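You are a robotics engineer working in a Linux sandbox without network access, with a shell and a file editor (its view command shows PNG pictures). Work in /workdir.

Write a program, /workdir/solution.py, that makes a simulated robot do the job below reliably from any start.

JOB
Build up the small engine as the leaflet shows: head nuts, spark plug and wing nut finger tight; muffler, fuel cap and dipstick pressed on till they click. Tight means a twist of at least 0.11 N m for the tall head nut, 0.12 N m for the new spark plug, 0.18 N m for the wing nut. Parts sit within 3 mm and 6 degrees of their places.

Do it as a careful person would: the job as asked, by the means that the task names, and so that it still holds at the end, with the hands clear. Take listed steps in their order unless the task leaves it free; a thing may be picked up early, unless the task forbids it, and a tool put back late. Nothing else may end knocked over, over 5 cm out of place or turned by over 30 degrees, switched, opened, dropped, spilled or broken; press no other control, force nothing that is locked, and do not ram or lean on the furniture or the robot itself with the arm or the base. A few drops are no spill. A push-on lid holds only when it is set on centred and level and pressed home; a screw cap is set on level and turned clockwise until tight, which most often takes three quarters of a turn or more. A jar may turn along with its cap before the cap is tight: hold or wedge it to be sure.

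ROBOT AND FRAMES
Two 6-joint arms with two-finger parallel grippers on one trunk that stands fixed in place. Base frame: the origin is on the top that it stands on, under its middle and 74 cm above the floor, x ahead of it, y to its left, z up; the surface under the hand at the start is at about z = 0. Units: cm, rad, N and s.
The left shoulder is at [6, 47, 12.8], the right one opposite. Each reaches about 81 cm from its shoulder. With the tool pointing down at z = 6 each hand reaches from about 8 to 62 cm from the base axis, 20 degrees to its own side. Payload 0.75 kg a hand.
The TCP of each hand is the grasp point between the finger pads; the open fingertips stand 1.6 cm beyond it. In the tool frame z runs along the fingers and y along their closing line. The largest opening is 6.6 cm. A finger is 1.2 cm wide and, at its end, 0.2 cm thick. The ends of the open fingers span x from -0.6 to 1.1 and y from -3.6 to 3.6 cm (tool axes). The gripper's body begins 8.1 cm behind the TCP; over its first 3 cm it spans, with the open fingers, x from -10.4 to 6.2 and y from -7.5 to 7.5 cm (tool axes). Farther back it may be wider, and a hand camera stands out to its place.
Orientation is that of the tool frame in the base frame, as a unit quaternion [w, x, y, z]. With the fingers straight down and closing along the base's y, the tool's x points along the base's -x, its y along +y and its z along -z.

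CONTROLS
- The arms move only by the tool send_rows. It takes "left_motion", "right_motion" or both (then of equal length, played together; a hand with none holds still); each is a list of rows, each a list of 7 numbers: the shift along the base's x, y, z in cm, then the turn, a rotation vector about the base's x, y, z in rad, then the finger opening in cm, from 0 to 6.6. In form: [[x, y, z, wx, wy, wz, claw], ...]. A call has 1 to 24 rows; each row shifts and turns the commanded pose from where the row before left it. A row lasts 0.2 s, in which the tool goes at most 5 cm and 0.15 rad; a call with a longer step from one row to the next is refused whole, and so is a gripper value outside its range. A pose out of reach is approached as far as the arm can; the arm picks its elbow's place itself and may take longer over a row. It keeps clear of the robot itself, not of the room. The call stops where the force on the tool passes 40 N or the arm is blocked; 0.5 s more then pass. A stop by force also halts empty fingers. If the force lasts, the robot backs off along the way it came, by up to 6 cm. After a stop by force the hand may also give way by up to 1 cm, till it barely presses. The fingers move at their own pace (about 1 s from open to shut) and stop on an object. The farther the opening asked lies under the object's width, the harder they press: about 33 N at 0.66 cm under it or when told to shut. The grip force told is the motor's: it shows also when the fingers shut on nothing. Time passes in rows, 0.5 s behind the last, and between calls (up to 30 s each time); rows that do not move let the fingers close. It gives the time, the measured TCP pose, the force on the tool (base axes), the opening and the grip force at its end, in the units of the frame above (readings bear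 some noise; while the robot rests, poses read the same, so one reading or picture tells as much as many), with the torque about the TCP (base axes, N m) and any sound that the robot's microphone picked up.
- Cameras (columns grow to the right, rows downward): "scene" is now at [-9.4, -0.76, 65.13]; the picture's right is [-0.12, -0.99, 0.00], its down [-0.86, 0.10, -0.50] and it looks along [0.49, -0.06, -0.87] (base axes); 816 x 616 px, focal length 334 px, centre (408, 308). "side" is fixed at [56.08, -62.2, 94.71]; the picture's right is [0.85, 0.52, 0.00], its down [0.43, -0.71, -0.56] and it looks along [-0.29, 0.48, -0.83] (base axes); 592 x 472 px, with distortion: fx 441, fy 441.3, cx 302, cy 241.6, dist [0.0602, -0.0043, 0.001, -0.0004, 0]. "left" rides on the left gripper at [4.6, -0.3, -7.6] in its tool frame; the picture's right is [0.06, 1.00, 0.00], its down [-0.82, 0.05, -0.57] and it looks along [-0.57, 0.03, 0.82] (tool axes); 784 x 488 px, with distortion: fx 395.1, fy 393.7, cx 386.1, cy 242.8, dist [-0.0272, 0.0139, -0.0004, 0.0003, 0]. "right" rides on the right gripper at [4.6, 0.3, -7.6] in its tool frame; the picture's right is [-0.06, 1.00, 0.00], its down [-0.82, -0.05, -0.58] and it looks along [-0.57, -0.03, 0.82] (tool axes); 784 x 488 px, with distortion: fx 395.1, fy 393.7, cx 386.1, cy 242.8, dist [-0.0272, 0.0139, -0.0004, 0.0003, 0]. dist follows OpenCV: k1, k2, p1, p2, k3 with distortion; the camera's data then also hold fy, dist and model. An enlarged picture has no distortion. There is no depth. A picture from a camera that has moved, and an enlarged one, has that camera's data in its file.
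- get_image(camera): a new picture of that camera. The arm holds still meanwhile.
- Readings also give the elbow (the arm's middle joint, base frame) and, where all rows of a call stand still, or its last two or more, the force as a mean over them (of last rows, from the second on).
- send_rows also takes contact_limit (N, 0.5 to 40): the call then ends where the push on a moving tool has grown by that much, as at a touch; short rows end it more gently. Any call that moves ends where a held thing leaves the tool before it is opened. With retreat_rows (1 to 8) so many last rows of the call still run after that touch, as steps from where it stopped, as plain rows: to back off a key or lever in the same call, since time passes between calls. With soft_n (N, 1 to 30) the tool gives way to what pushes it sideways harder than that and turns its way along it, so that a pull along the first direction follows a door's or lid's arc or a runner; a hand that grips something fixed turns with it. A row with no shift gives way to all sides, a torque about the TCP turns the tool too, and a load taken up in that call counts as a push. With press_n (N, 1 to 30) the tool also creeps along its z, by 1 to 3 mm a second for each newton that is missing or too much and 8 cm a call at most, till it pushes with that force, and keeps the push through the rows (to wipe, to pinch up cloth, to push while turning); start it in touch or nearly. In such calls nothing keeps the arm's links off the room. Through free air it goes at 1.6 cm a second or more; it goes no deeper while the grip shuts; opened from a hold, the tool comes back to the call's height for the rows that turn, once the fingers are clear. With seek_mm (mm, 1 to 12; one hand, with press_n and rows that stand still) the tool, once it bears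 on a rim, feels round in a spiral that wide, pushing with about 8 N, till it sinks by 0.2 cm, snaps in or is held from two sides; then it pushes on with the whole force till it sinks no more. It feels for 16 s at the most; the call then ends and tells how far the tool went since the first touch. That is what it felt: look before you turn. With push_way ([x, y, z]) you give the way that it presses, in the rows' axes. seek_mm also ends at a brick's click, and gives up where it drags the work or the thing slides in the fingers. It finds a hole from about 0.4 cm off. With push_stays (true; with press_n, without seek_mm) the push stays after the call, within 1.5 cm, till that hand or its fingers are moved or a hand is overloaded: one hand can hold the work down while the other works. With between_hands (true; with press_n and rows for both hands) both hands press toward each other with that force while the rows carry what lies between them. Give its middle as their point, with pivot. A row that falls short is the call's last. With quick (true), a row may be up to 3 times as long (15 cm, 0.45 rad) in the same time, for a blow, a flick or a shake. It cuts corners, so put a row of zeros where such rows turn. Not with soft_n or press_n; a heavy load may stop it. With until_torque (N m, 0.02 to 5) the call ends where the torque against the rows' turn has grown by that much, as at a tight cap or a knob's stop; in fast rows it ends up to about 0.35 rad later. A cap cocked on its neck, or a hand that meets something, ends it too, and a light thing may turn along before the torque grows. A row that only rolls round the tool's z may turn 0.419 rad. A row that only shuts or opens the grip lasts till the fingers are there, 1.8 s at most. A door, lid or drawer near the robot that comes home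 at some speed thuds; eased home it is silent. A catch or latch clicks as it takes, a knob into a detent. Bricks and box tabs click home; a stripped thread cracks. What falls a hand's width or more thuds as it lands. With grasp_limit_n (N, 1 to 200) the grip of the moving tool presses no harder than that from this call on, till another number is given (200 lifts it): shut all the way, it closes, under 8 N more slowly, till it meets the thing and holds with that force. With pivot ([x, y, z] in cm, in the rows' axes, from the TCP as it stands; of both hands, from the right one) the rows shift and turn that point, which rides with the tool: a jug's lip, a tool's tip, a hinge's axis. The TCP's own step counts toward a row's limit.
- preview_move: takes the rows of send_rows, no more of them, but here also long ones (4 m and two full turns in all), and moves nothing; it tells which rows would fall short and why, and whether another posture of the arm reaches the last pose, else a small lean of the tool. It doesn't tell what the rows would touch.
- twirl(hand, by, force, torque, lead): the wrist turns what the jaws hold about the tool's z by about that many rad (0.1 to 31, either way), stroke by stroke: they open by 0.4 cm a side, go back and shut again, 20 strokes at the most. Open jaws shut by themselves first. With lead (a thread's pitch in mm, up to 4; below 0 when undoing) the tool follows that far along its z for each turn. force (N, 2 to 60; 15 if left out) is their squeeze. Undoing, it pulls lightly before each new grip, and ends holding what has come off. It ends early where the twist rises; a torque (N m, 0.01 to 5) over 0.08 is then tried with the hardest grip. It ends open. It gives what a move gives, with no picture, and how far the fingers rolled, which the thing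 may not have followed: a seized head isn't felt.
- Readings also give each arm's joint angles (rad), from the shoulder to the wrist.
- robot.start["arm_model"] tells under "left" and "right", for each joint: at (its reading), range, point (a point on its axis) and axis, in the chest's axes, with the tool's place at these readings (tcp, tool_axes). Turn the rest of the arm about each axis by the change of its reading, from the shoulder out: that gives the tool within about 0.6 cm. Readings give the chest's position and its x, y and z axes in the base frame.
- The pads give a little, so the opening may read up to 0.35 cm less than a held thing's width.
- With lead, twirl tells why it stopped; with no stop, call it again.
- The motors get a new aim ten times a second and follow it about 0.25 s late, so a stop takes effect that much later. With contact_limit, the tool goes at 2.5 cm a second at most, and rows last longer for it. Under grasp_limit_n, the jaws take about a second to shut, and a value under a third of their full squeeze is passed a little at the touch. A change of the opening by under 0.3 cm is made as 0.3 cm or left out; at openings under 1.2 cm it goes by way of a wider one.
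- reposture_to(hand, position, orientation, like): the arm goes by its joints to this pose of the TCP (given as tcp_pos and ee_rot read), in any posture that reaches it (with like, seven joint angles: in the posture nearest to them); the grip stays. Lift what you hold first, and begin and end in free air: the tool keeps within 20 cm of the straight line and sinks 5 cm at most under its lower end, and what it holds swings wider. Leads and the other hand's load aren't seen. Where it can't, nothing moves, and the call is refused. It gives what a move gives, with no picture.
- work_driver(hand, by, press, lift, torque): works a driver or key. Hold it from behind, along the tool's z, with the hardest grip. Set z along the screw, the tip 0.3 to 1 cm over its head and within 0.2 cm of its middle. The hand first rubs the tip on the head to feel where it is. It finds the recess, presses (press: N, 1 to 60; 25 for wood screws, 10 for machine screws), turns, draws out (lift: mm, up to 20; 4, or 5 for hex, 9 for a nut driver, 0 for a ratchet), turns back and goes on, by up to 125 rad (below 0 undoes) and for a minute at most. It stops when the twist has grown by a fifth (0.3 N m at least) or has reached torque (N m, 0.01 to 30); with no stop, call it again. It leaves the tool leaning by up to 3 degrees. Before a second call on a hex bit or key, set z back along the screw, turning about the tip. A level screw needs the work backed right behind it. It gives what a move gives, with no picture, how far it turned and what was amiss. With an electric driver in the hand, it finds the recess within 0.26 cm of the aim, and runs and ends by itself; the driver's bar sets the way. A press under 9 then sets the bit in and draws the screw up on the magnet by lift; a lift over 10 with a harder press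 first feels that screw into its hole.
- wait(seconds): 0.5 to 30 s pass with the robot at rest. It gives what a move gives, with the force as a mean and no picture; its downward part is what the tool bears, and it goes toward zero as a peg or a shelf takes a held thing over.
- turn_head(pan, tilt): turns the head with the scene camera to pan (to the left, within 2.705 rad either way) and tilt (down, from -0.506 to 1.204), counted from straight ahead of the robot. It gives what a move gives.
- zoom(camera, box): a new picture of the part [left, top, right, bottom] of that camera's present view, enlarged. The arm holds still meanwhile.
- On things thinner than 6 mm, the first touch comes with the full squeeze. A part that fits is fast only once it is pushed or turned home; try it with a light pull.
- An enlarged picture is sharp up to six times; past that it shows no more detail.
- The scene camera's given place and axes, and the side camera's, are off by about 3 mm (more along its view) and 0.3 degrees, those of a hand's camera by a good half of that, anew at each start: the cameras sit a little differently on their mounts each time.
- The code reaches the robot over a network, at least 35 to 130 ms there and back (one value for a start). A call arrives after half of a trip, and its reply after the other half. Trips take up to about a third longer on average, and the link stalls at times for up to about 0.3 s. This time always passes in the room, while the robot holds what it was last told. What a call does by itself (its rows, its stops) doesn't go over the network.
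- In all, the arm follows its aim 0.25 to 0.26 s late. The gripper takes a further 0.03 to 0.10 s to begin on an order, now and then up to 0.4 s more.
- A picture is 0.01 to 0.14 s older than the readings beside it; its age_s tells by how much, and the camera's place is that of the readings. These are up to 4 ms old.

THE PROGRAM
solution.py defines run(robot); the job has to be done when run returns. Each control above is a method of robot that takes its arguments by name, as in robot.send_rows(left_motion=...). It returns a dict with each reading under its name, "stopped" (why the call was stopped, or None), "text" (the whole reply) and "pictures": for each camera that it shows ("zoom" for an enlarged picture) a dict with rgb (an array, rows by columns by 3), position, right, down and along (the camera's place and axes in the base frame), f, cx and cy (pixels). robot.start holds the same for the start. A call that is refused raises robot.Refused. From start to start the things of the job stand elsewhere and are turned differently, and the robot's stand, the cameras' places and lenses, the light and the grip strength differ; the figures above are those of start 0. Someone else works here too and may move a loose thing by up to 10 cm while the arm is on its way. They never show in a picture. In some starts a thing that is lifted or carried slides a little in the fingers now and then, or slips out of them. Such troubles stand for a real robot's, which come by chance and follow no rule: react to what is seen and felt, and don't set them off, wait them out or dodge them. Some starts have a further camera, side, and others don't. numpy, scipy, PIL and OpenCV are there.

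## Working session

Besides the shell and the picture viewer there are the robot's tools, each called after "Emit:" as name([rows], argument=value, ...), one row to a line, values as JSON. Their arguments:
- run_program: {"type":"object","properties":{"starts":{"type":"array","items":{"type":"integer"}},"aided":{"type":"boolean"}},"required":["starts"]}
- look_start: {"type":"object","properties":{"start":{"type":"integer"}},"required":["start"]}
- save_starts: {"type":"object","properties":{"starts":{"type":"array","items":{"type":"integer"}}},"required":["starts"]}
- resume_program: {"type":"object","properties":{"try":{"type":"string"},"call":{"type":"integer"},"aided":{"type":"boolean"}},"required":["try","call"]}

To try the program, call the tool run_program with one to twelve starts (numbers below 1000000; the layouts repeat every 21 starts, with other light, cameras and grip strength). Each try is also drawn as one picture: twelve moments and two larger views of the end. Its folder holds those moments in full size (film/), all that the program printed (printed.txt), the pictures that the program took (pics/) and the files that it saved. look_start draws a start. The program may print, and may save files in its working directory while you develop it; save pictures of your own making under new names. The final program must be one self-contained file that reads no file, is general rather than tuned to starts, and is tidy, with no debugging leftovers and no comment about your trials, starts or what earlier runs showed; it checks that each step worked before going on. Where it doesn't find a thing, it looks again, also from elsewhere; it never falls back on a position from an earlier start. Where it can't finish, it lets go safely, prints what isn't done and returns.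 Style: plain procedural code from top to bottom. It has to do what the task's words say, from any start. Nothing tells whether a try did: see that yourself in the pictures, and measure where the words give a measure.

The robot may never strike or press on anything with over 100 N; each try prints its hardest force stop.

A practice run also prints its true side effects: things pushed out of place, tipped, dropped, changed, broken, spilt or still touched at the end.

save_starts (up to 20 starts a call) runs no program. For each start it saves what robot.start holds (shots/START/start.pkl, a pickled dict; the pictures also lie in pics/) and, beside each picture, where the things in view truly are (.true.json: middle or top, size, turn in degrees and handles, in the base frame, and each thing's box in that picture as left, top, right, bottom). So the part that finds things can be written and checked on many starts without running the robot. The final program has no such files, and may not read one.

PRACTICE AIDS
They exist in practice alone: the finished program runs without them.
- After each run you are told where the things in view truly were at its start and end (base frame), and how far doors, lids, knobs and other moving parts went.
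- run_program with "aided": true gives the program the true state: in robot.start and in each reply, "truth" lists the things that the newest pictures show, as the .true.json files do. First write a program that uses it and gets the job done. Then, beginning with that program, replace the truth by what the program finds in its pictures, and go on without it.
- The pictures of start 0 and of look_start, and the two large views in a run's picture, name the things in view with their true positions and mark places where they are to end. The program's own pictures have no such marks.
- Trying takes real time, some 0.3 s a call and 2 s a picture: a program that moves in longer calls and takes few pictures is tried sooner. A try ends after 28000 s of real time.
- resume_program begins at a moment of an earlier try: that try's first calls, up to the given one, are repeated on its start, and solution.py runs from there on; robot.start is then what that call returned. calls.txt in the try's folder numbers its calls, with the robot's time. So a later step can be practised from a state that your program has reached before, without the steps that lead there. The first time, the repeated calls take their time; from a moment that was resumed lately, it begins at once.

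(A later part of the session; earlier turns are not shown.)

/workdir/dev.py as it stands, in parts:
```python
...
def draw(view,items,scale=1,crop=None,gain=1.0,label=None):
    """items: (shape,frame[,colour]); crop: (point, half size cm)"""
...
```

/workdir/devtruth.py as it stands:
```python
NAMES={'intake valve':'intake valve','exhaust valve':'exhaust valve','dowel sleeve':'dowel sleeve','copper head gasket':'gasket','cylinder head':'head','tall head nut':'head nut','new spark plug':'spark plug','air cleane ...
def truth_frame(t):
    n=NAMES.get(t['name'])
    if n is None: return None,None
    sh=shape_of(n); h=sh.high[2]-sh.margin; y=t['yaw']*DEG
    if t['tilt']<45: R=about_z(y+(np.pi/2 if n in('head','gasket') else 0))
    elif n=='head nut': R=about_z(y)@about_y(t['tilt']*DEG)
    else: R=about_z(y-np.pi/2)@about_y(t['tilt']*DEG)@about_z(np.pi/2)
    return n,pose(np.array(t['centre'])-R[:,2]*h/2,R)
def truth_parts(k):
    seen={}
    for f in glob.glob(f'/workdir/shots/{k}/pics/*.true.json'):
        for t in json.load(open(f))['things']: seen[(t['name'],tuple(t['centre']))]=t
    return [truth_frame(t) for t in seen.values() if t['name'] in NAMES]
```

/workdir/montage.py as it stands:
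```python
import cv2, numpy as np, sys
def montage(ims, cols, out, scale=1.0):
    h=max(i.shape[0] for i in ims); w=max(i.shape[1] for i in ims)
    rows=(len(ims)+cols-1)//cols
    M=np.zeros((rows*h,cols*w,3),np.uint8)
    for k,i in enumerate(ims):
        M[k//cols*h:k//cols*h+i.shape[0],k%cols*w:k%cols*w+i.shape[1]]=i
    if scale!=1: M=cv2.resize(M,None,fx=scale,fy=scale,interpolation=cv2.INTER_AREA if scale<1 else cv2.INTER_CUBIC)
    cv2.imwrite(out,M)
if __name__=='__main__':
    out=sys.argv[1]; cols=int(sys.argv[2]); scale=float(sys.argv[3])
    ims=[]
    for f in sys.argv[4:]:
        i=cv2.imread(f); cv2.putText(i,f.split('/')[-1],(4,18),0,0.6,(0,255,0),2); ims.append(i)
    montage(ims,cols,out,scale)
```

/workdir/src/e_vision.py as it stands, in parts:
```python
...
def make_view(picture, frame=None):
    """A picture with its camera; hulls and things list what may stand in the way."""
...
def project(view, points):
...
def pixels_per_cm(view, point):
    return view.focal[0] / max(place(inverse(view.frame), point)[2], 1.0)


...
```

Emit:
run_program(starts=[4,5,8,9,11,12,13], aided=true)

```text
start 4: the program ran to its end; ended at 105 s after 64 calls; force stops 0; side effects: none; picture: runs/030_start4/film.png
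truly, at the start (base frame, cm): intake valve middle [20.2, 2.6, 0.7], turned -116.0 degrees; exhaust valve middle [30.1, -23.7, 0.7], turned -9.0 degrees; dowel sleeve middle [52.4, 10.3, 0.7], turned 146.0 degrees; dowel sleeve middle [49.1, 18.8, 0.7], turned -106.0 degrees; copper head gasket middle [36.3, 32.3, 1.3], turned -71.0 degrees; cylinder head middle [44.8, 51.6, 1.5], turned -86.0 degrees; air cleaner pan middle [35.1, -40.4, 0.7], turned -125.0 degrees; pleated element middle [20.8, -26.3, 1.8], turned 33.0 degrees; air cleaner lid middle [19.5, -16.0, 0.6], turned 137.0 degrees; tank strainer middle [14.9, 34.8, 1.6], turned 54.0 degrees; tall head nut middle [46.6, 6.6, 0.9], turned 46.0 degrees; tall head nut middle [10.8, -17.1, 0.9], turned 73.0 degrees; tall head nut middle [13.7, -4.7, 0.9], turned -88.0 degrees; tall head nut middle [47.3, -2.0, 0.9], turned -111.0 degrees; new spark plug middle [46.2, -24.1, 6.4], turned -80.0 degrees; wing nut middle [28.2, -16.0, 0.8], turned -71.0 degrees
truly, at the end (base frame, cm): intake valve middle [20.2, 2.6, 0.7], turned -116.0 degrees; exhaust valve middle [30.1, -23.7, 0.7], turned -9.0 degrees; dowel sleeve middle [52.4, 10.3, 0.7], turned 146.0 degrees; dowel sleeve middle [49.1, 18.8, 0.7], turned -106.0 degrees; copper head gasket middle [36.3, 32.3, 1.3], turned -71.0 degrees; cylinder head middle [44.8, 51.6, 1.5], turned -86.0 degrees; air cleaner pan middle [35.1, -40.4, 0.7], turned -125.0 degrees; pleated element middle [20.8, -26.3, 1.8], turned 33.0 degrees; air cleaner lid middle [19.5, -16.0, 0.6], turned 137.0 degrees; tank strainer middle [14.9, 34.8, 1.6], turned 54.0 degrees; tall head nut middle [46.6, 6.6, 0.9], turned 46.0 degrees; tall head nut middle [10.8, -17.1, 0.9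], turned 73.0 degrees; tall head nut middle [13.7, -4.7, 0.9], turned -88.0 degrees; tall head nut middle [47.3, -2.0, 0.9], turned -111.0 degrees; new spark plug middle [46.2, -24.1, 6.4], turned -80.0 degrees; wing nut middle [28.2, -16.0, 0.8], turned -71.0 degrees

start 5: the program ran to its end; ended at 111 s after 76 calls; force stops 0; side effects: none; picture: runs/030_start5/film.png
truly, at the start (base frame, cm): intake valve middle [38.3, -22.6, 0.7], turned 71.0 degrees; exhaust valve middle [28.6, -25.1, 0.7], turned -12.0 degrees; dowel sleeve middle [21.2, 8.0, 0.7], turned -59.0 degrees; dowel sleeve middle [20.4, 3.5, 0.7], turned 114.0 degrees; copper head gasket middle [40.5, 24.9, 1.3], turned -108.0 degrees; cylinder head middle [20.4, 33.0, 1.5], turned 34.0 degrees; air cleaner pan middle [49.2, -0.9, 0.7], turned 19.0 degrees; pleated element middle [18.6, -24.3, 1.8], turned 2.0 degrees; air cleaner lid middle [23.7, -55.1, 0.6], turned -141.0 degrees; tank strainer middle [63.0, 9.2, 1.6], turned -166.0 degrees; tall head nut middle [12.8, -10.4, 0.9], turned 30.0 degrees; tall head nut middle [18.1, -10.7, 0.9], turned -163.0 degrees; tall head nut middle [42.3, -54.6, 0.9], turned -87.0 degrees; tall head nut middle [17.2, -36.5, 0.9], turned 89.0 degrees; new spark plug middle [38.3, -38.3, 6.4], turned -120.0 degrees; wing nut middle [34.4, -52.8, 0.8], turned -40.0 degrees
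truly, at the end (base frame, cm): intake valve middle [38.3, -22.6, 0.7], turned 71.0 degrees; exhaust valve middle [28.6, -25.1, 0.7], turned -12.0 degrees; dowel sleeve middle [21.2, 8.0, 0.7], turned -59.0 degrees; dowel sleeve middle [20.4, 3.5, 0.7], turned 114.0 degrees; copper head gasket middle [40.5, 24.9, 1.3], turned -108.0 degrees; cylinder head middle [20.4, 33.0, 1.5], turned 34.0 degrees; air cleaner pan middle [49.2, -0.9, 0.7], turned 19.0 degrees; pleated element middle [18.6, -24.3, 1.8], turned 2.0 degrees; air cleaner lid middle [23.7, -55.1, 0.6], turned -141.0 degrees; tank strainer middle [63.0, 9.2, 1.6], turned -166.0 degrees; tall head nut middle [12.8, -10.4, 0.9], turned 30.0 degrees; tall head nut middle [18.1, -10.7, 0.9], turned -163.0 degrees; tall head nut middle [42.3, -54.6, 0.9], turned -87.0 degrees; tall head nut middle [17.2, -36.5, 0.9], turned 89.0 degrees; new spark plug middle [38.3, -38.3, 6.4], turned -120.0 degrees; wing nut middle [34.4, -52.8, 0.8], turned -40.0 degrees

start 8: the program ran to its end; ended at 175 s after 141 calls; force stops 0; side effects: none; picture: runs/030_start8/film.png
truly, at the start (base frame, cm): intake valve middle [13.3, -19.7, 0.7], turned -132.0 degrees; exhaust valve middle [48.7, -5.1, 0.7], turned -95.0 degrees; dowel sleeve middle [25.2, 19.5, 0.7], turned -171.0 degrees; dowel sleeve middle [30.5, 9.6, 0.7], turned 62.0 degrees; copper head gasket middle [43.0, 21.4, 1.3], turned -88.0 degrees; cylinder head middle [29.2, 31.3, 1.5], turned 23.0 degrees; air cleaner pan middle [11.8, -5.1, 0.7], turned 26.0 degrees; pleated element middle [19.4, -56.7, 1.8], turned -34.0 degrees; air cleaner lid middle [31.8, -31.0, 0.6], turned -178.0 degrees; tank strainer middle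 [59.5, 28.9, 1.6], turned 151.0 degrees; tall head nut middle [45.2, 3.0, 0.9], turned 4.0 degrees; tall head nut middle [37.8, -26.1, 0.9], turned 75.0 degrees; tall head nut middle [38.6, -37.4, 0.9], turned -157.0 degrees; tall head nut middle [11.8, -33.2, 0.9], turned 72.0 degrees; new spark plug middle [45.5, -42.1, 6.4], turned -97.0 degrees; wing nut middle [35.7, -20.4, 0.7], turned 98.0 degrees
truly, at the end (base frame, cm): intake valve middle [13.3, -19.7, 0.7], turned -132.0 degrees; exhaust valve middle [48.7, -5.1, 0.7], turned -95.0 degrees; dowel sleeve middle [25.2, 19.5, 0.7], turned -171.0 degrees; dowel sleeve middle [30.5, 9.6, 0.7], turned 62.0 degrees; copper head gasket middle [43.0, 21.4, 1.3], turned -88.0 degrees; cylinder head middle [29.2, 31.3, 1.5], turned 23.0 degrees; air cleaner pan middle [11.8, -5.1, 0.7], turned 26.0 degrees; pleated element middle [19.4, -56.7, 1.8], turned -34.0 degrees; air cleaner lid middle [31.8, -31.0, 0.6], turned -178.0 degrees; tank strainer middle [59.5, 28.9, 1.6], turned 151.0 degrees; tall head nut middle [45.2, 3.0, 0.9], turned 4.0 degrees; tall head nut middle [37.8, -26.1, 0.9], turned 75.0 degrees; tall head nut middle [38.6, -37.4, 0.9], turned -157.0 degrees; tall head nut middle [11.8, -33.2, 0.9], turned 72.0 degrees; new spark plug middle [45.5, -42.1, 6.4], turned -97.0 degrees; wing nut middle [35.7, -20.4, 0.7], turned 98.0 degrees

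start 9: the program ran to its end; ended at 156 s after 115 calls; force stops 0; side effects: none; picture: runs/030_start9/film.png
truly, at the start (base frame, cm): intake valve middle [20.5, 2.5, 0.7], turned 168.0 degrees; exhaust valve middle [43.6, -38.4, 0.7], turned -153.0 degrees; dowel sleeve middle [26.1, 43.2, 0.7], turned 97.0 degrees; dowel sleeve middle [29.9, 51.4, 0.7], turned 131.0 degrees; copper head gasket middle [53.1, 19.4, 1.3], turned -66.0 degrees; cylinder head middle [11.5, 15.9, 1.5], turned -108.0 degrees; air cleaner pan middle [30.1, -15.4, 0.7], turned -118.0 degrees; pleated element middle [6.5, -17.7, 1.8], turned -23.0 degrees; air cleaner lid middle [31.8, -32.3, 0.6], turned 116.0 degrees; tank strainer middle [31.0, 24.3, 1.6], turned -111.0 degrees; tall head nut middle [22.2, -0.3, 0.9], turned -103.0 degrees; tall head nut middle [34.2, -22.9, 0.9], turned 84.0 degrees; tall head nut middle [8.6, -10.2, 0.9], turned -71.0 degrees; tall head nut middle [13.6, -28.4, 0.9], turned 3.0 degrees; new spark plug middle [44.0, -23.3, 6.4], turned -80.0 degrees; wing nut middle [21.4, -31.5, 0.8], turned -148.0 degrees
truly, at the end (base frame, cm): intake valve middle [20.5, 2.5, 0.7], turned 168.0 degrees; exhaust valve middle [43.6, -38.4, 0.7], turned -153.0 degrees; dowel sleeve middle [26.1, 43.2, 0.7], turned 97.0 degrees; dowel sleeve middle [29.9, 51.4, 0.7], turned 131.0 degrees; copper head gasket middle [53.1, 19.4, 1.3], turned -66.0 degrees; cylinder head middle [11.5, 15.9, 1.5], turned -108.0 degrees; air cleaner pan middle [30.1, -15.4, 0.7], turned -118.0 degrees; pleated element middle [6.5, -17.7, 1.8], turned -23.0 degrees; air cleaner lid middle [31.8, -32.3, 0.6], turned 116.0 degrees; tank strainer middle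 [31.0, 24.3, 1.6], turned -111.0 degrees; tall head nut middle [22.2, -0.3, 0.9], turned -103.0 degrees; tall head nut middle [34.2, -22.9, 0.9], turned 84.0 degrees; tall head nut middle [8.6, -10.2, 0.9], turned -71.0 degrees; tall head nut middle [13.6, -28.4, 0.9], turned 3.0 degrees; new spark plug middle [44.0, -23.3, 6.4], turned -80.0 degrees; wing nut middle [21.4, -31.5, 0.8], turned -148.0 degrees

start 11: the program ran to its end; ended at 167 s after 138 calls; force stops 0; side effects: none; picture: runs/030_start11/film.png
truly, at the start (base frame, cm): intake valve middle [38.9, -31.4, 0.7], turned 2.0 degrees; exhaust valve middle [34.4, -24.1, 0.7], turned -89.0 degrees; dowel sleeve middle [43.2, 13.5, 0.7], turned -15.0 degrees; dowel sleeve middle [56.3, 39.4, 0.7], turned -121.0 degrees; copper head gasket middle [42.2, 32.8, 1.3], turned -114.0 degrees; cylinder head middle [27.4, 27.7, 1.5], turned -163.0 degrees; air cleaner pan middle [20.1, -34.7, 0.7], turned -83.0 degrees; pleated element middle [15.9, 5.2, 1.8], turned -32.0 degrees; air cleaner lid middle [34.8, -46.1, 0.6], turned 153.0 degrees; tank strainer middle [40.0, 50.3, 1.6], turned 62.0 degrees; tall head nut middle [39.6, -11.2, 0.9], turned 139.0 degrees; tall head nut middle [11.5, -5.5, 0.9], turned 160.0 degrees; tall head nut middle [26.2, -20.7, 0.9], turned 83.0 degrees; tall head nut middle [18.7, -7.2, 0.9], turned 162.0 degrees; new spark plug middle [45.4, -28.6, 6.4], turned -99.0 degrees; wing nut middle [33.9, -10.1, 0.7], turned 104.0 degrees
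truly, at the end (base frame, cm): intake valve middle [38.9, -31.4, 0.7], turned 2.0 degrees; exhaust valve middle [34.4, -24.1, 0.7], turned -89.0 degrees; dowel sleeve middle [43.2, 13.5, 0.7], turned -15.0 degrees; dowel sleeve middle [56.3, 39.4, 0.7], turned -121.0 degrees; copper head gasket middle [42.2, 32.8, 1.3], turned -114.0 degrees; cylinder head middle [27.4, 27.7, 1.5], turned -163.0 degrees; air cleaner pan middle [20.1, -34.7, 0.7], turned -83.0 degrees; pleated element middle [15.9, 5.2, 1.8], turned -32.0 degrees; air cleaner lid middle [34.8, -46.1, 0.6], turned 153.0 degrees; tank strainer middle [40.0, 50.3, 1.6], turned 62.0 degrees; tall head nut middle [39.6, -11.2, 0.9], turned 139.0 degrees; tall head nut middle [11.5, -5.5, 0.9], turned 160.0 degrees; tall head nut middle [26.2, -20.7, 0.9], turned 83.0 degrees; tall head nut middle [18.7, -7.2, 0.9], turned 162.0 degrees; new spark plug middle [45.4, -28.6, 6.4], turned -99.0 degrees; wing nut middle [33.9, -10.1, 0.7], turned 104.0 degrees

start 12: the program ran to its end; ended at 105 s after 68 calls; force stops 0; side effects: none; picture: runs/030_start12/film.png
truly, at the start (base frame, cm): intake valve middle [21.0, -22.6, 0.7], turned 64.0 degrees; exhaust valve middle [42.2, 8.1, 0.7], turned -21.0 degrees; dowel sleeve middle [40.8, 1.3, 0.7], turned -46.0 degrees; dowel sleeve middle [4.3, 33.9, 0.7], turned -112.0 degrees; copper head gasket middle [49.9, 20.0, 1.3], turned -101.0 degrees; cylinder head middle [22.0, 27.8, 1.5], turned 64.0 degrees; air cleaner pan middle [5.9, -13.7, 0.7], turned 75.0 degrees; pleated element middle [25.1, -32.1, 1.8], turned -109.0 degrees; air cleaner lid middle [8.4, -28.2, 0.6], turned 54.0 degrees; tank strainer middle [46.5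, 44.7, 1.6], turned 127.0 degrees; tall head nut middle [39.9, -7.3, 0.9], turned -114.0 degrees; tall head nut middle [32.6, -29.2, 0.9], turned -65.0 degrees; tall head nut middle [35.7, -47.7, 0.9], turned -126.0 degrees; tall head nut middle [19.5, -39.4, 0.9], turned 97.0 degrees; new spark plug middle [41.2, -28.0, 6.4], turned -92.0 degrees; wing nut middle [16.1, -5.4, 0.8], turned -26.0 degrees
truly, at the end (base frame, cm): intake valve middle [21.0, -22.6, 0.7], turned 64.0 degrees; exhaust valve middle [42.2, 8.1, 0.7], turned -21.0 degrees; dowel sleeve middle [40.8, 1.3, 0.7], turned -46.0 degrees; dowel sleeve middle [4.3, 33.9, 0.7], turned -112.0 degrees; copper head gasket middle [49.9, 20.0, 1.3], turned -101.0 degrees; cylinder head middle [22.0, 27.8, 1.5], turned 64.0 degrees; air cleaner pan middle [5.9, -13.7, 0.7], turned 75.0 degrees; pleated element middle [25.1, -32.1, 1.8], turned -109.0 degrees; air cleaner lid middle [8.4, -28.2, 0.6], turned 54.0 degrees; tank strainer middle [46.5, 44.7, 1.6], turned 127.0 degrees; tall head nut middle [39.9, -7.3, 0.9], turned -114.0 degrees; tall head nut middle [32.6, -29.2, 0.9], turned -65.0 degrees; tall head nut middle [35.7, -47.7, 0.9], turned -126.0 degrees; tall head nut middle [19.5, -39.4, 0.9], turned 97.0 degrees; new spark plug middle [41.2, -28.0, 6.4], turned -92.0 degrees; wing nut middle [16.1, -5.4, 0.8], turned -26.0 degrees

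start 13: the program ran to its end; ended at 106 s after 63 calls; force stops 0; side effects: none; picture: runs/030_start13/film.png
truly, at the start (base frame, cm): intake valve middle [29.5, -38.0, 0.7], turned -165.0 degrees; exhaust valve middle [40.8, -20.6, 0.6], turned -166.0 degrees; dowel sleeve middle [40.4, 30.3, 0.7], turned -18.0 degrees; dowel sleeve middle [21.5, 23.2, 0.7], turned -163.0 degrees; copper head gasket middle [52.9, 28.7, 1.3], turned -102.0 degrees; cylinder head middle [31.9, 26.2, 1.5], turned -172.0 degrees; air cleaner pan middle [48.0, 10.3, 0.7], turned 113.0 degrees; pleated element middle [9.9, -7.1, 1.8], turned 104.0 degrees; air cleaner lid middle [38.6, -44.5, 0.6], turned -42.0 degrees; tank strainer middle [10.0, 26.2, 1.6], turned 76.0 degrees; tall head nut middle [32.9, -14.4, 0.9], turned -150.0 degrees; tall head nut middle [18.7, -5.1, 0.9], turned -127.0 degrees; tall head nut middle [22.1, -43.1, 0.9], turned 116.0 degrees; tall head nut middle [24.2, -27.7, 0.9], turned -27.0 degrees; new spark plug middle [45.8, -21.4, 6.4], turned -93.0 degrees; wing nut middle [30.6, -22.2, 0.8], turned 131.0 degrees
truly, at the end (base frame, cm): intake valve middle [29.5, -38.0, 0.7], turned -165.0 degrees; exhaust valve middle [40.8, -20.6, 0.6], turned -166.0 degrees; dowel sleeve middle [40.4, 30.3, 0.7], turned -18.0 degrees; dowel sleeve middle [21.5, 23.2, 0.7], turned -163.0 degrees; copper head gasket middle [52.9, 28.7, 1.3], turned -102.0 degrees; cylinder head middle [31.9, 26.2, 1.5], turned -172.0 degrees; air cleaner pan middle [48.0, 10.3, 0.7], turned 113.0 degrees; pleated element middle [9.9, -7.1, 1.8], turned 104.0 degrees; air cleaner lid middle [38.6, -44.5, 0.6], turned -42.0 degrees; tank strainer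 middle [10.0, 26.2, 1.6], turned 76.0 degrees; tall head nut middle [32.9, -14.4, 0.9], turned -150.0 degrees; tall head nut middle [18.7, -5.1, 0.9], turned -127.0 degrees; tall head nut middle [22.1, -43.1, 0.9], turned 116.0 degrees; tall head nut middle [24.2, -27.7, 0.9], turned -27.0 degrees; new spark plug middle [45.8, -21.4, 6.4], turned -93.0 degrees; wing nut middle [30.6, -22.2, 0.8], turned 131.0 degrees
```

Emit:
run_program(starts=[14,15,16,17,18,19], aided=true)

```text
start 14: the program ran to its end; ended at 178 s after 140 calls; force stops 0; side effects: none; picture: runs/031_start14/film.png
truly, at the start (base frame, cm): intake valve middle [20.5, -31.7, 0.7], turned 91.0 degrees; exhaust valve middle [13.8, -4.4, 0.7], turned -55.0 degrees; dowel sleeve middle [55.3, 27.1, 0.7], turned 144.0 degrees; dowel sleeve middle [39.4, 25.1, 0.7], turned -20.0 degrees; copper head gasket middle [52.2, 16.3, 1.3], turned -94.0 degrees; cylinder head middle [25.9, 25.7, 1.5], turned 94.0 degrees; air cleaner pan middle [6.8, -21.1, 0.7], turned -134.0 degrees; pleated element middle [27.0, -44.6, 1.8], turned 128.0 degrees; air cleaner lid middle [36.9, -46.8, 0.6], turned 57.0 degrees; tank strainer middle [45.3, 27.7, 1.6], turned 5.0 degrees; tall head nut middle [13.3, 14.1, 0.9], turned 112.0 degrees; tall head nut middle [20.5, 7.1, 0.9], turned -96.0 degrees; tall head nut middle [49.2, -4.2, 0.9], turned 41.0 degrees; tall head nut middle [33.9, -31.0, 0.9], turned -55.0 degrees; new spark plug middle [44.0, -25.6, 6.4], turned -75.0 degrees; wing nut middle [22.2, -7.3, 0.7], turned -18.0 degrees
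truly, at the end (base frame, cm): intake valve middle [20.5, -31.7, 0.7], turned 91.0 degrees; exhaust valve middle [13.8, -4.4, 0.7], turned -55.0 degrees; dowel sleeve middle [55.3, 27.1, 0.7], turned 144.0 degrees; dowel sleeve middle [39.4, 25.1, 0.7], turned -20.0 degrees; copper head gasket middle [52.2, 16.3, 1.3], turned -94.0 degrees; cylinder head middle [25.9, 25.7, 1.5], turned 94.0 degrees; air cleaner pan middle [6.8, -21.1, 0.7], turned -134.0 degrees; pleated element middle [27.0, -44.6, 1.8], turned 128.0 degrees; air cleaner lid middle [36.9, -46.8, 0.6], turned 57.0 degrees; tank strainer middle [45.3, 27.7, 1.6], turned 5.0 degrees; tall head nut middle [13.3, 14.1, 0.9], turned 112.0 degrees; tall head nut middle [20.5, 7.1, 0.9], turned -96.0 degrees; tall head nut middle [49.2, -4.2, 0.9], turned 41.0 degrees; tall head nut middle [33.9, -31.0, 0.9], turned -55.0 degrees; new spark plug middle [44.0, -25.6, 6.4], turned -75.0 degrees; wing nut middle [22.2, -7.3, 0.7], turned -18.0 degrees

start 15: the program ran to its end; ended at 111 s after 67 calls; force stops 0; side effects: none; picture: runs/031_start15/film.png
truly, at the start (base frame, cm): intake valve middle [29.5, -28.2, 0.7], turned -82.0 degrees; exhaust valve middle [34.3, -20.9, 0.7], turned -7.0 degrees; dowel sleeve middle [42.1, 20.8, 0.7], turned -22.0 degrees; dowel sleeve middle [19.4, 9.4, 0.7], turned 46.0 degrees; copper head gasket middle [51.2, 21.5, 1.3], turned -118.0 degrees; cylinder head middle [20.6, 28.3, 1.5], turned 12.0 degrees; air cleaner pan middle [46.6, 6.5, 0.7], turned -78.0 degrees; pleated element middle [15.8, -12.3, 1.8], turned 150.0 degrees; air cleaner lid middle [37.8, -50.6, 0.6], turned 93.0 degrees; tank strainer middle [13.9,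 7.2, 1.6], turned 152.0 degrees; tall head nut middle [49.2, 0.1, 0.9], turned -25.0 degrees; tall head nut middle [17.3, -5.1, 0.9], turned -58.0 degrees; tall head nut middle [35.6, -41.1, 0.9], turned 53.0 degrees; tall head nut middle [10.7, -23.5, 0.9], turned 85.0 degrees; new spark plug middle [44.7, -31.9, 6.4], turned -90.0 degrees; wing nut middle [26.5, -22.3, 0.8], turned -34.0 degrees
truly, at the end (base frame, cm): intake valve middle [29.5, -28.2, 0.7], turned -82.0 degrees; exhaust valve middle [34.3, -20.9, 0.7], turned -7.0 degrees; dowel sleeve middle [42.1, 20.8, 0.7], turned -22.0 degrees; dowel sleeve middle [19.4, 9.4, 0.7], turned 46.0 degrees; copper head gasket middle [51.2, 21.5, 1.3], turned -118.0 degrees; cylinder head middle [20.6, 28.3, 1.5], turned 12.0 degrees; air cleaner pan middle [46.6, 6.5, 0.7], turned -78.0 degrees; pleated element middle [15.8, -12.3, 1.8], turned 150.0 degrees; air cleaner lid middle [37.8, -50.6, 0.6], turned 93.0 degrees; tank strainer middle [13.9, 7.2, 1.6], turned 152.0 degrees; tall head nut middle [49.2, 0.1, 0.9], turned -25.0 degrees; tall head nut middle [17.3, -5.1, 0.9], turned -58.0 degrees; tall head nut middle [35.6, -41.1, 0.9], turned 53.0 degrees; tall head nut middle [10.7, -23.5, 0.9], turned 85.0 degrees; new spark plug middle [44.7, -31.9, 6.4], turned -90.0 degrees; wing nut middle [26.5, -22.3, 0.8], turned -34.0 degrees

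start 16: the program ran to its end; ended at 119 s after 83 calls; force stops 0; side effects: none; picture: runs/031_start16/film.png
truly, at the start (base frame, cm): intake valve middle [46.1, 10.3, 0.7], turned 93.0 degrees; exhaust valve middle [52.9, 4.1, 0.7], turned 133.0 degrees; dowel sleeve middle [28.9, 37.5, 0.7], turned 28.0 degrees; copper head gasket middle [45.4, 28.1, 1.3], turned -118.0 degrees; cylinder head middle [30.7, 26.2, 1.5], turned -115.0 degrees; air cleaner pan middle [5.0, -17.5, 0.7], turned -29.0 degrees; pleated element middle [12.3, 8.7, 1.8], turned -67.0 degrees; air cleaner lid middle [17.6, -37.0, 0.6], turned 10.0 degrees; tank strainer middle [8.1, 26.8, 1.6], turned -83.0 degrees; tall head nut middle [22.7, -28.8, 0.9], turned -87.0 degrees; tall head nut middle [21.5, -17.2, 0.9], turned -157.0 degrees; tall head nut middle [9.1, -7.2, 0.9], turned 149.0 degrees; tall head nut middle [8.0, 1.3, 0.9], turned 159.0 degrees; new spark plug middle [45.7, -27.1, 6.4], turned -84.0 degrees; wing nut middle [34.5, -27.1, 0.8], turned 140.0 degrees; muffler middle [49.5, 42.4, 2.1], turned 70.0 degrees
truly, at the end (base frame, cm): intake valve middle [46.1, 10.3, 0.7], turned 93.0 degrees; exhaust valve middle [52.9, 4.1, 0.7], turned 133.0 degrees; dowel sleeve middle [28.9, 37.5, 0.7], turned 28.0 degrees; copper head gasket middle [45.4, 28.1, 1.3], turned -118.0 degrees; cylinder head middle [30.7, 26.2, 1.5], turned -115.0 degrees; air cleaner pan middle [5.0, -17.5, 0.7], turned -29.0 degrees; pleated element middle [12.3, 8.7, 1.8], turned -67.0 degrees; air cleaner lid middle [17.6, -37.0, 0.6], turned 10.0 degrees; tank strainer middle [8.1, 26.8, 1.6], turned -83.0 degrees; tall head nut middle [22.7, -28.8, 0.9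], turned -87.0 degrees; tall head nut middle [21.5, -17.2, 0.9], turned -157.0 degrees; tall head nut middle [9.1, -7.2, 0.9], turned 149.0 degrees; tall head nut middle [8.0, 1.3, 0.9], turned 159.0 degrees; new spark plug middle [45.7, -27.1, 6.4], turned -84.0 degrees; wing nut middle [34.5, -27.1, 0.8], turned 140.0 degrees; muffler middle [49.5, 42.4, 2.1], turned 70.0 degrees

start 17: the program ran to its end; ended at 159 s after 119 calls; force stops 0; side effects: none; picture: runs/031_start17/film.png
truly, at the start (base frame, cm): intake valve middle [41.7, -12.0, 0.7], turned -95.0 degrees; exhaust valve middle [35.8, -26.4, 0.7], turned -110.0 degrees; dowel sleeve middle [17.6, 35.3, 0.7], turned -100.0 degrees; dowel sleeve middle [34.7, 29.5, 0.7], turned -61.0 degrees; copper head gasket middle [46.4, 27.2, 1.3], turned -116.0 degrees; cylinder head middle [49.7, 10.3, 1.5], turned -119.0 degrees; air cleaner pan middle [25.8, -41.8, 0.7], turned 97.0 degrees; pleated element middle [45.3, -4.2, 1.8], turned -99.0 degrees; air cleaner lid middle [31.8, -19.1, 0.6], turned 87.0 degrees; tank strainer middle [10.6, 32.7, 1.6], turned -147.0 degrees; tall head nut middle [51.6, -2.3, 0.9], turned -18.0 degrees; tall head nut middle [43.5, -41.2, 0.9], turned 127.0 degrees; tall head nut middle [27.7, -25.5, 0.9], turned 34.0 degrees; tall head nut middle [20.8, -11.7, 0.9], turned 1.0 degrees; new spark plug middle [45.4, -29.0, 6.4], turned -96.0 degrees; wing nut middle [23.4, -20.3, 0.8], turned 114.0 degrees
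truly, at the end (base frame, cm): intake valve middle [41.7, -12.0, 0.7], turned -95.0 degrees; exhaust valve middle [35.8, -26.4, 0.7], turned -110.0 degrees; dowel sleeve middle [17.6, 35.3, 0.7], turned -100.0 degrees; dowel sleeve middle [34.7, 29.5, 0.7], turned -61.0 degrees; copper head gasket middle [46.4, 27.2, 1.3], turned -116.0 degrees; cylinder head middle [49.7, 10.3, 1.5], turned -119.0 degrees; air cleaner pan middle [25.8, -41.8, 0.7], turned 97.0 degrees; pleated element middle [45.3, -4.2, 1.8], turned -99.0 degrees; air cleaner lid middle [31.8, -19.1, 0.6], turned 87.0 degrees; tank strainer middle [10.6, 32.7, 1.6], turned -147.0 degrees; tall head nut middle [51.6, -2.3, 0.9], turned -18.0 degrees; tall head nut middle [43.5, -41.2, 0.9], turned 127.0 degrees; tall head nut middle [27.7, -25.5, 0.9], turned 34.0 degrees; tall head nut middle [20.8, -11.7, 0.9], turned 1.0 degrees; new spark plug middle [45.4, -29.0, 6.4], turned -96.0 degrees; wing nut middle [23.4, -20.3, 0.8], turned 114.0 degrees

start 18: the program ran to its end; ended at 164 s after 128 calls; force stops 0; side effects: none; picture: runs/031_start18/film.png
truly, at the start (base frame, cm): intake valve middle [38.4, -45.1, 0.7], turned 172.0 degrees; exhaust valve middle [26.7, -15.4, 0.7], turned -20.0 degrees; dowel sleeve middle [52.7, 36.3, 0.7], turned 9.0 degrees; dowel sleeve middle [6.7, 31.7, 0.7], turned -83.0 degrees; copper head gasket middle [48.9, 26.5, 1.3], turned -120.0 degrees; cylinder head middle [12.0, 14.2, 1.5], turned -65.0 degrees; air cleaner pan middle [17.3, 0.7, 0.7], turned -64.0 degrees; pleated element middle [10.3, -19.8, 1.8], turned -86.0 degrees; air cleaner lid middle [26.4, -36.7, 0.6], turned 104.0 degrees; tank strainer middle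 [13.0, 31.1, 1.6], turned 111.0 degrees; tall head nut middle [32.2, -43.6, 0.9], turned -180.0 degrees; tall head nut middle [33.0, -22.9, 0.9], turned 65.0 degrees; tall head nut middle [13.2, -10.0, 0.9], turned 31.0 degrees; tall head nut middle [18.5, -6.6, 0.9], turned 7.0 degrees; new spark plug middle [43.5, -30.5, 6.4], turned -85.0 degrees; wing nut middle [5.5, -35.0, 0.8], turned 141.0 degrees
truly, at the end (base frame, cm): intake valve middle [38.4, -45.1, 0.7], turned 172.0 degrees; exhaust valve middle [26.7, -15.4, 0.7], turned -20.0 degrees; dowel sleeve middle [52.7, 36.3, 0.7], turned 9.0 degrees; dowel sleeve middle [6.7, 31.7, 0.7], turned -83.0 degrees; copper head gasket middle [48.9, 26.5, 1.3], turned -120.0 degrees; cylinder head middle [12.0, 14.2, 1.5], turned -65.0 degrees; air cleaner pan middle [17.3, 0.7, 0.7], turned -64.0 degrees; pleated element middle [10.3, -19.8, 1.8], turned -86.0 degrees; air cleaner lid middle [26.4, -36.7, 0.6], turned 104.0 degrees; tank strainer middle [13.0, 31.1, 1.6], turned 111.0 degrees; tall head nut middle [32.2, -43.6, 0.9], turned -180.0 degrees; tall head nut middle [33.0, -22.9, 0.9], turned 65.0 degrees; tall head nut middle [13.2, -10.0, 0.9], turned 31.0 degrees; tall head nut middle [18.5, -6.6, 0.9], turned 7.0 degrees; new spark plug middle [43.5, -30.5, 6.4], turned -85.0 degrees; wing nut middle [5.5, -35.0, 0.8], turned 141.0 degrees

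start 19: the program ran to its end; ended at 147 s after 99 calls; force stops 0; side effects: none; picture: runs/031_start19/film.png
truly, at the start (base frame, cm): intake valve middle [37.0, -36.8, 0.7], turned 136.0 degrees; exhaust valve middle [43.7, 15.6, 0.7], turned -35.0 degrees; dowel sleeve middle [35.5, 26.7, 0.7], turned -162.0 degrees; dowel sleeve middle [13.9, 19.4, 0.7], turned -62.0 degrees; copper head gasket middle [33.3, 35.4, 1.3], turned -85.0 degrees; cylinder head middle [43.8, 50.3, 1.5], turned 113.0 degrees; air cleaner pan middle [26.7, -23.6, 0.7], turned 78.0 degrees; pleated element middle [0.5, -10.1, 1.8], turned -36.0 degrees; air cleaner lid middle [39.4, -4.2, 0.6], turned -138.0 degrees; tank strainer middle [31.7, 49.8, 1.6], turned -89.0 degrees; tall head nut middle [14.5, 2.4, 0.9], turned -165.0 degrees; tall head nut middle [11.4, 7.4, 0.9], turned -149.0 degrees; tall head nut middle [32.5, -5.9, 0.9], turned 37.0 degrees; tall head nut middle [31.6, -33.8, 0.9], turned -102.0 degrees; new spark plug middle [39.0, -22.9, 6.4], turned -90.0 degrees; wing nut middle [10.3, -4.1, 0.8], turned -53.0 degrees
truly, at the end (base frame, cm): intake valve middle [37.0, -36.8, 0.7], turned 136.0 degrees; exhaust valve middle [43.7, 15.6, 0.7], turned -35.0 degrees; dowel sleeve middle [13.9, 19.4, 0.7], turned -62.0 degrees; copper head gasket middle [33.3, 35.4, 1.3], turned -85.0 degrees; cylinder head middle [43.8, 50.3, 1.5], turned 113.0 degrees; air cleaner pan middle [26.7, -23.6, 0.7], turned 78.0 degrees; pleated element middle [0.5, -10.1, 1.8], turned -36.0 degrees; air cleaner lid middle [39.4, -4.2, 0.6], turned -138.0 degrees; tank strainer middle [31.7, 49.8, 1.6], turned -89.0 degrees; tall head nut middle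 [14.5, 2.4, 0.9], turned -165.0 degrees; tall head nut middle [11.4, 7.4, 0.9], turned -149.0 degrees; tall head nut middle [31.6, -33.8, 0.9], turned -102.0 degrees; new spark plug middle [39.0, -22.9, 6.4], turned -90.0 degrees; wing nut middle [10.3, -4.1, 0.8], turned -53.0 degrees; muffler middle [48.0, 32.1, 2.1], turned -86.0 degrees; fuel cap middle [6.0, 23.9, 1.0], turned 157.0 degrees
```

```bash
cd /workdir; for d in runs/03[01]_start*; do echo $d $(grep "found with" $d/log.txt | wc -l) $(grep "found with" $d/log.txt | tail -1 | cut -c1-100) $(grep -c TROUBLE $d/log.txt); done; python3 - <<'E'
import json,glob
for k in range(21):
    seen={}
    for f in glob.glob(f'/workdir/shots/{k}/pics/*.true.json'):
        for t in json.load(open(f))['things']: seen[(t['name'],tuple(t['centre']))]=t
    print(k,[(t['name'][:4],t['centre'],t['yaw'],t['tilt'],t.get('size')) for t in seen.values() if t['name'] in('wing nut',)], sorted({(t['name'][:9],t['tilt']) for t in seen.values() if t['tilt']>3 and t['name']!='wing nut'}))
E
```

```text
runs/030_start11 11 [137|163s] found with left missing ['wing nut'] 0
runs/030_start12 2 [67|99s] found with right missing [] 0
runs/030_start13 2 [62|101s] found with right missing [] 0
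runs/030_start4 2 [63|100s] found with left missing [] 0
runs/030_start5 4 [75|108s] found with right missing [] 0
runs/030_start8 11 [140|172s] found with left missing ['wing nut'] 0
runs/030_start9 8 [114|151s] found with right missing [] 0
runs/031_start14 11 [139|173s] found with left missing ['wing nut'] 0
runs/031_start15 2 [66|106s] found with left missing [] 0
runs/031_start16 4 [82|114s] found with left missing [] 0
runs/031_start17 8 [118|154s] found with right missing [] 0
runs/031_start18 11 [127|160s] found with left missing ['wing nut'] 0
runs/031_start19 5 [98|143s] found with left missing [] 0
0 [('wing', [36.3, -42.3, 0.8], -38.0, 90, [3.6, 1.5, 2.0])] [('exhaust v', 84), ('intake va', 82), ('tall head', 97)]
1 [('wing', [36.4, -27.0, 0.8], 129.0, 90, [3.6, 1.5, 2.0])] [('exhaust v', 84), ('intake va', 82), ('muffler', 90), ('tall head', 97)]
2 [('wing', [39.9, -36.8, 0.8], 173.0, 90, [3.6, 1.5, 2.0])] [('exhaust v', 84), ('intake va', 82), ('muffler', 90), ('tall head', 97)]
3 [('wing', [18.3, -32.9, 0.8], 20.0, 90, [3.6, 1.5, 2.0])] [('exhaust v', 84), ('intake va', 82), ('tall head', 97)]
4 [('wing', [28.2, -16.0, 0.8], -71.0, 90, [3.6, 1.5, 2.0])] [('exhaust v', 84), ('intake va', 82), ('tall head', 97)]
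5 [('wing', [34.4, -52.8, 0.8], -40.0, 90, [3.6, 1.5, 2.0])] [('exhaust v', 84), ('intake va', 82), ('tall head', 97)]
6 [('wing', [24.9, -18.4, 0.8], -117.0, 90, [3.6, 1.5, 2.0])] [('exhaust v', 84), ('intake va', 82), ('tall head', 97)]
7 [('wing', [29.9, -44.7, 0.8], 1.0, 90, [3.6, 1.5, 2.0])] [('exhaust v', 84), ('intake va', 82), ('tall head', 97)]
8 [('wing', [35.7, -20.4, 0.7], 98.0, 90, [3.6, 1.5, 2.0])] [('exhaust v', 84), ('intake va', 82), ('tall head', 97)]
9 [('wing', [21.4, -31.5, 0.8], -148.0, 90, [3.6, 1.5, 2.0])] [('exhaust v', 84), ('intake va', 82), ('tall head', 97)]
10 [('wing', [28.8, -43.7, 0.8], -83.0, 90, [3.6, 1.5, 2.0])] [('exhaust v', 84), ('intake va', 82), ('tall head', 97)]
11 [('wing', [33.9, -10.1, 0.7], 104.0, 90, [3.6, 1.5, 2.0])] [('exhaust v', 84), ('intake va', 82), ('tall head', 97)]
12 [('wing', [16.1, -5.4, 0.8], -26.0, 90, [3.6, 1.5, 2.0])] [('exhaust v', 84), ('intake va', 82), ('tall head', 97)]
13 [('wing', [30.6, -22.2, 0.8], 131.0, 90, [3.6, 1.5, 2.0])] [('exhaust v', 84), ('intake va', 82), ('tall head', 97)]
14 [('wing', [22.2, -7.3, 0.7], -18.0, 90, [3.6, 1.5, 2.0])] [('exhaust v', 84), ('intake va', 82), ('tall head', 97)]
15 [('wing', [26.5, -22.3, 0.8], -34.0, 90, [3.6, 1.5, 2.0])] [('exhaust v', 84), ('intake va', 82), ('tall head', 97)]
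16 [('wing', [34.5, -27.1, 0.8], 140.0, 90, [3.6, 1.5, 2.0])] [('exhaust v', 84), ('intake va', 82), ('muffler', 90), ('tall head', 97)]
17 [('wing', [23.4, -20.3, 0.8], 114.0, 90, [3.6, 1.5, 2.0])] [('exhaust v', 84), ('intake va', 82), ('tall head', 97)]
18 [('wing', [5.5, -35.0, 0.8], 141.0, 90, [3.6, 1.5, 2.0])] [('exhaust v', 84), ('intake va', 82), ('tall head', 97)]
19 [('wing', [10.3, -4.1, 0.8], -53.0, 90, [3.6, 1.5, 2.0])] [('exhaust v', 84), ('intake va', 82), ('tall head', 97)]
20 [] []
```

```bash
cd /workdir; cat > t_wing.py <<'E'
from dev import *
from PIL import Image
import re
ims=[]
for run,c in (('030_start8',(35.7,-20.4,.7)),('030_start11',(33.9,-10.1,.7)),('031_start14',(22.2,-7.3,.7)),('031_start18',(5.5,-35,.8))):
    best=[]
    for f in sorted(glob.glob(f'runs/{run}/pics/*.json')):
        if 'true' in f: continue
        try: j=json.load(open(f))
        except: continue
        g=f[:-5]+'.png'
        if not os.path.exists(g): continue
        j['rgb']=np.zeros((Image.open(g).size[1],Image.open(g).size[0],3),np.uint8)
        if 'position' not in j: continue
        v=make_view(j); p=project(v,np.array(c))
        if ((p>40)&(p<v.size-40)).all(): best.append((pixels_per_cm(v,np.array(c)),g,j))
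    best.sort(key=lambda b:-b[0])
    for s,g,j in best[:5:2]:
        j['rgb']=np.array(Image.open(g).convert('RGB')); ims.append(draw(make_view(j),[],crop=(c,4,330),label=g[5:16]+g[-14:-4]))
montage(ims,6,'v/a.png')
E
rm -f v/a.png; python3 t_wing.py; ls runs/030_start8/pics | head
```

```text
000_left.json
000_left.png
000_right.json
000_right.png
000_scene.json
000_scene.png
000_side.json
000_side.png
007_scene.json
007_scene.png
```

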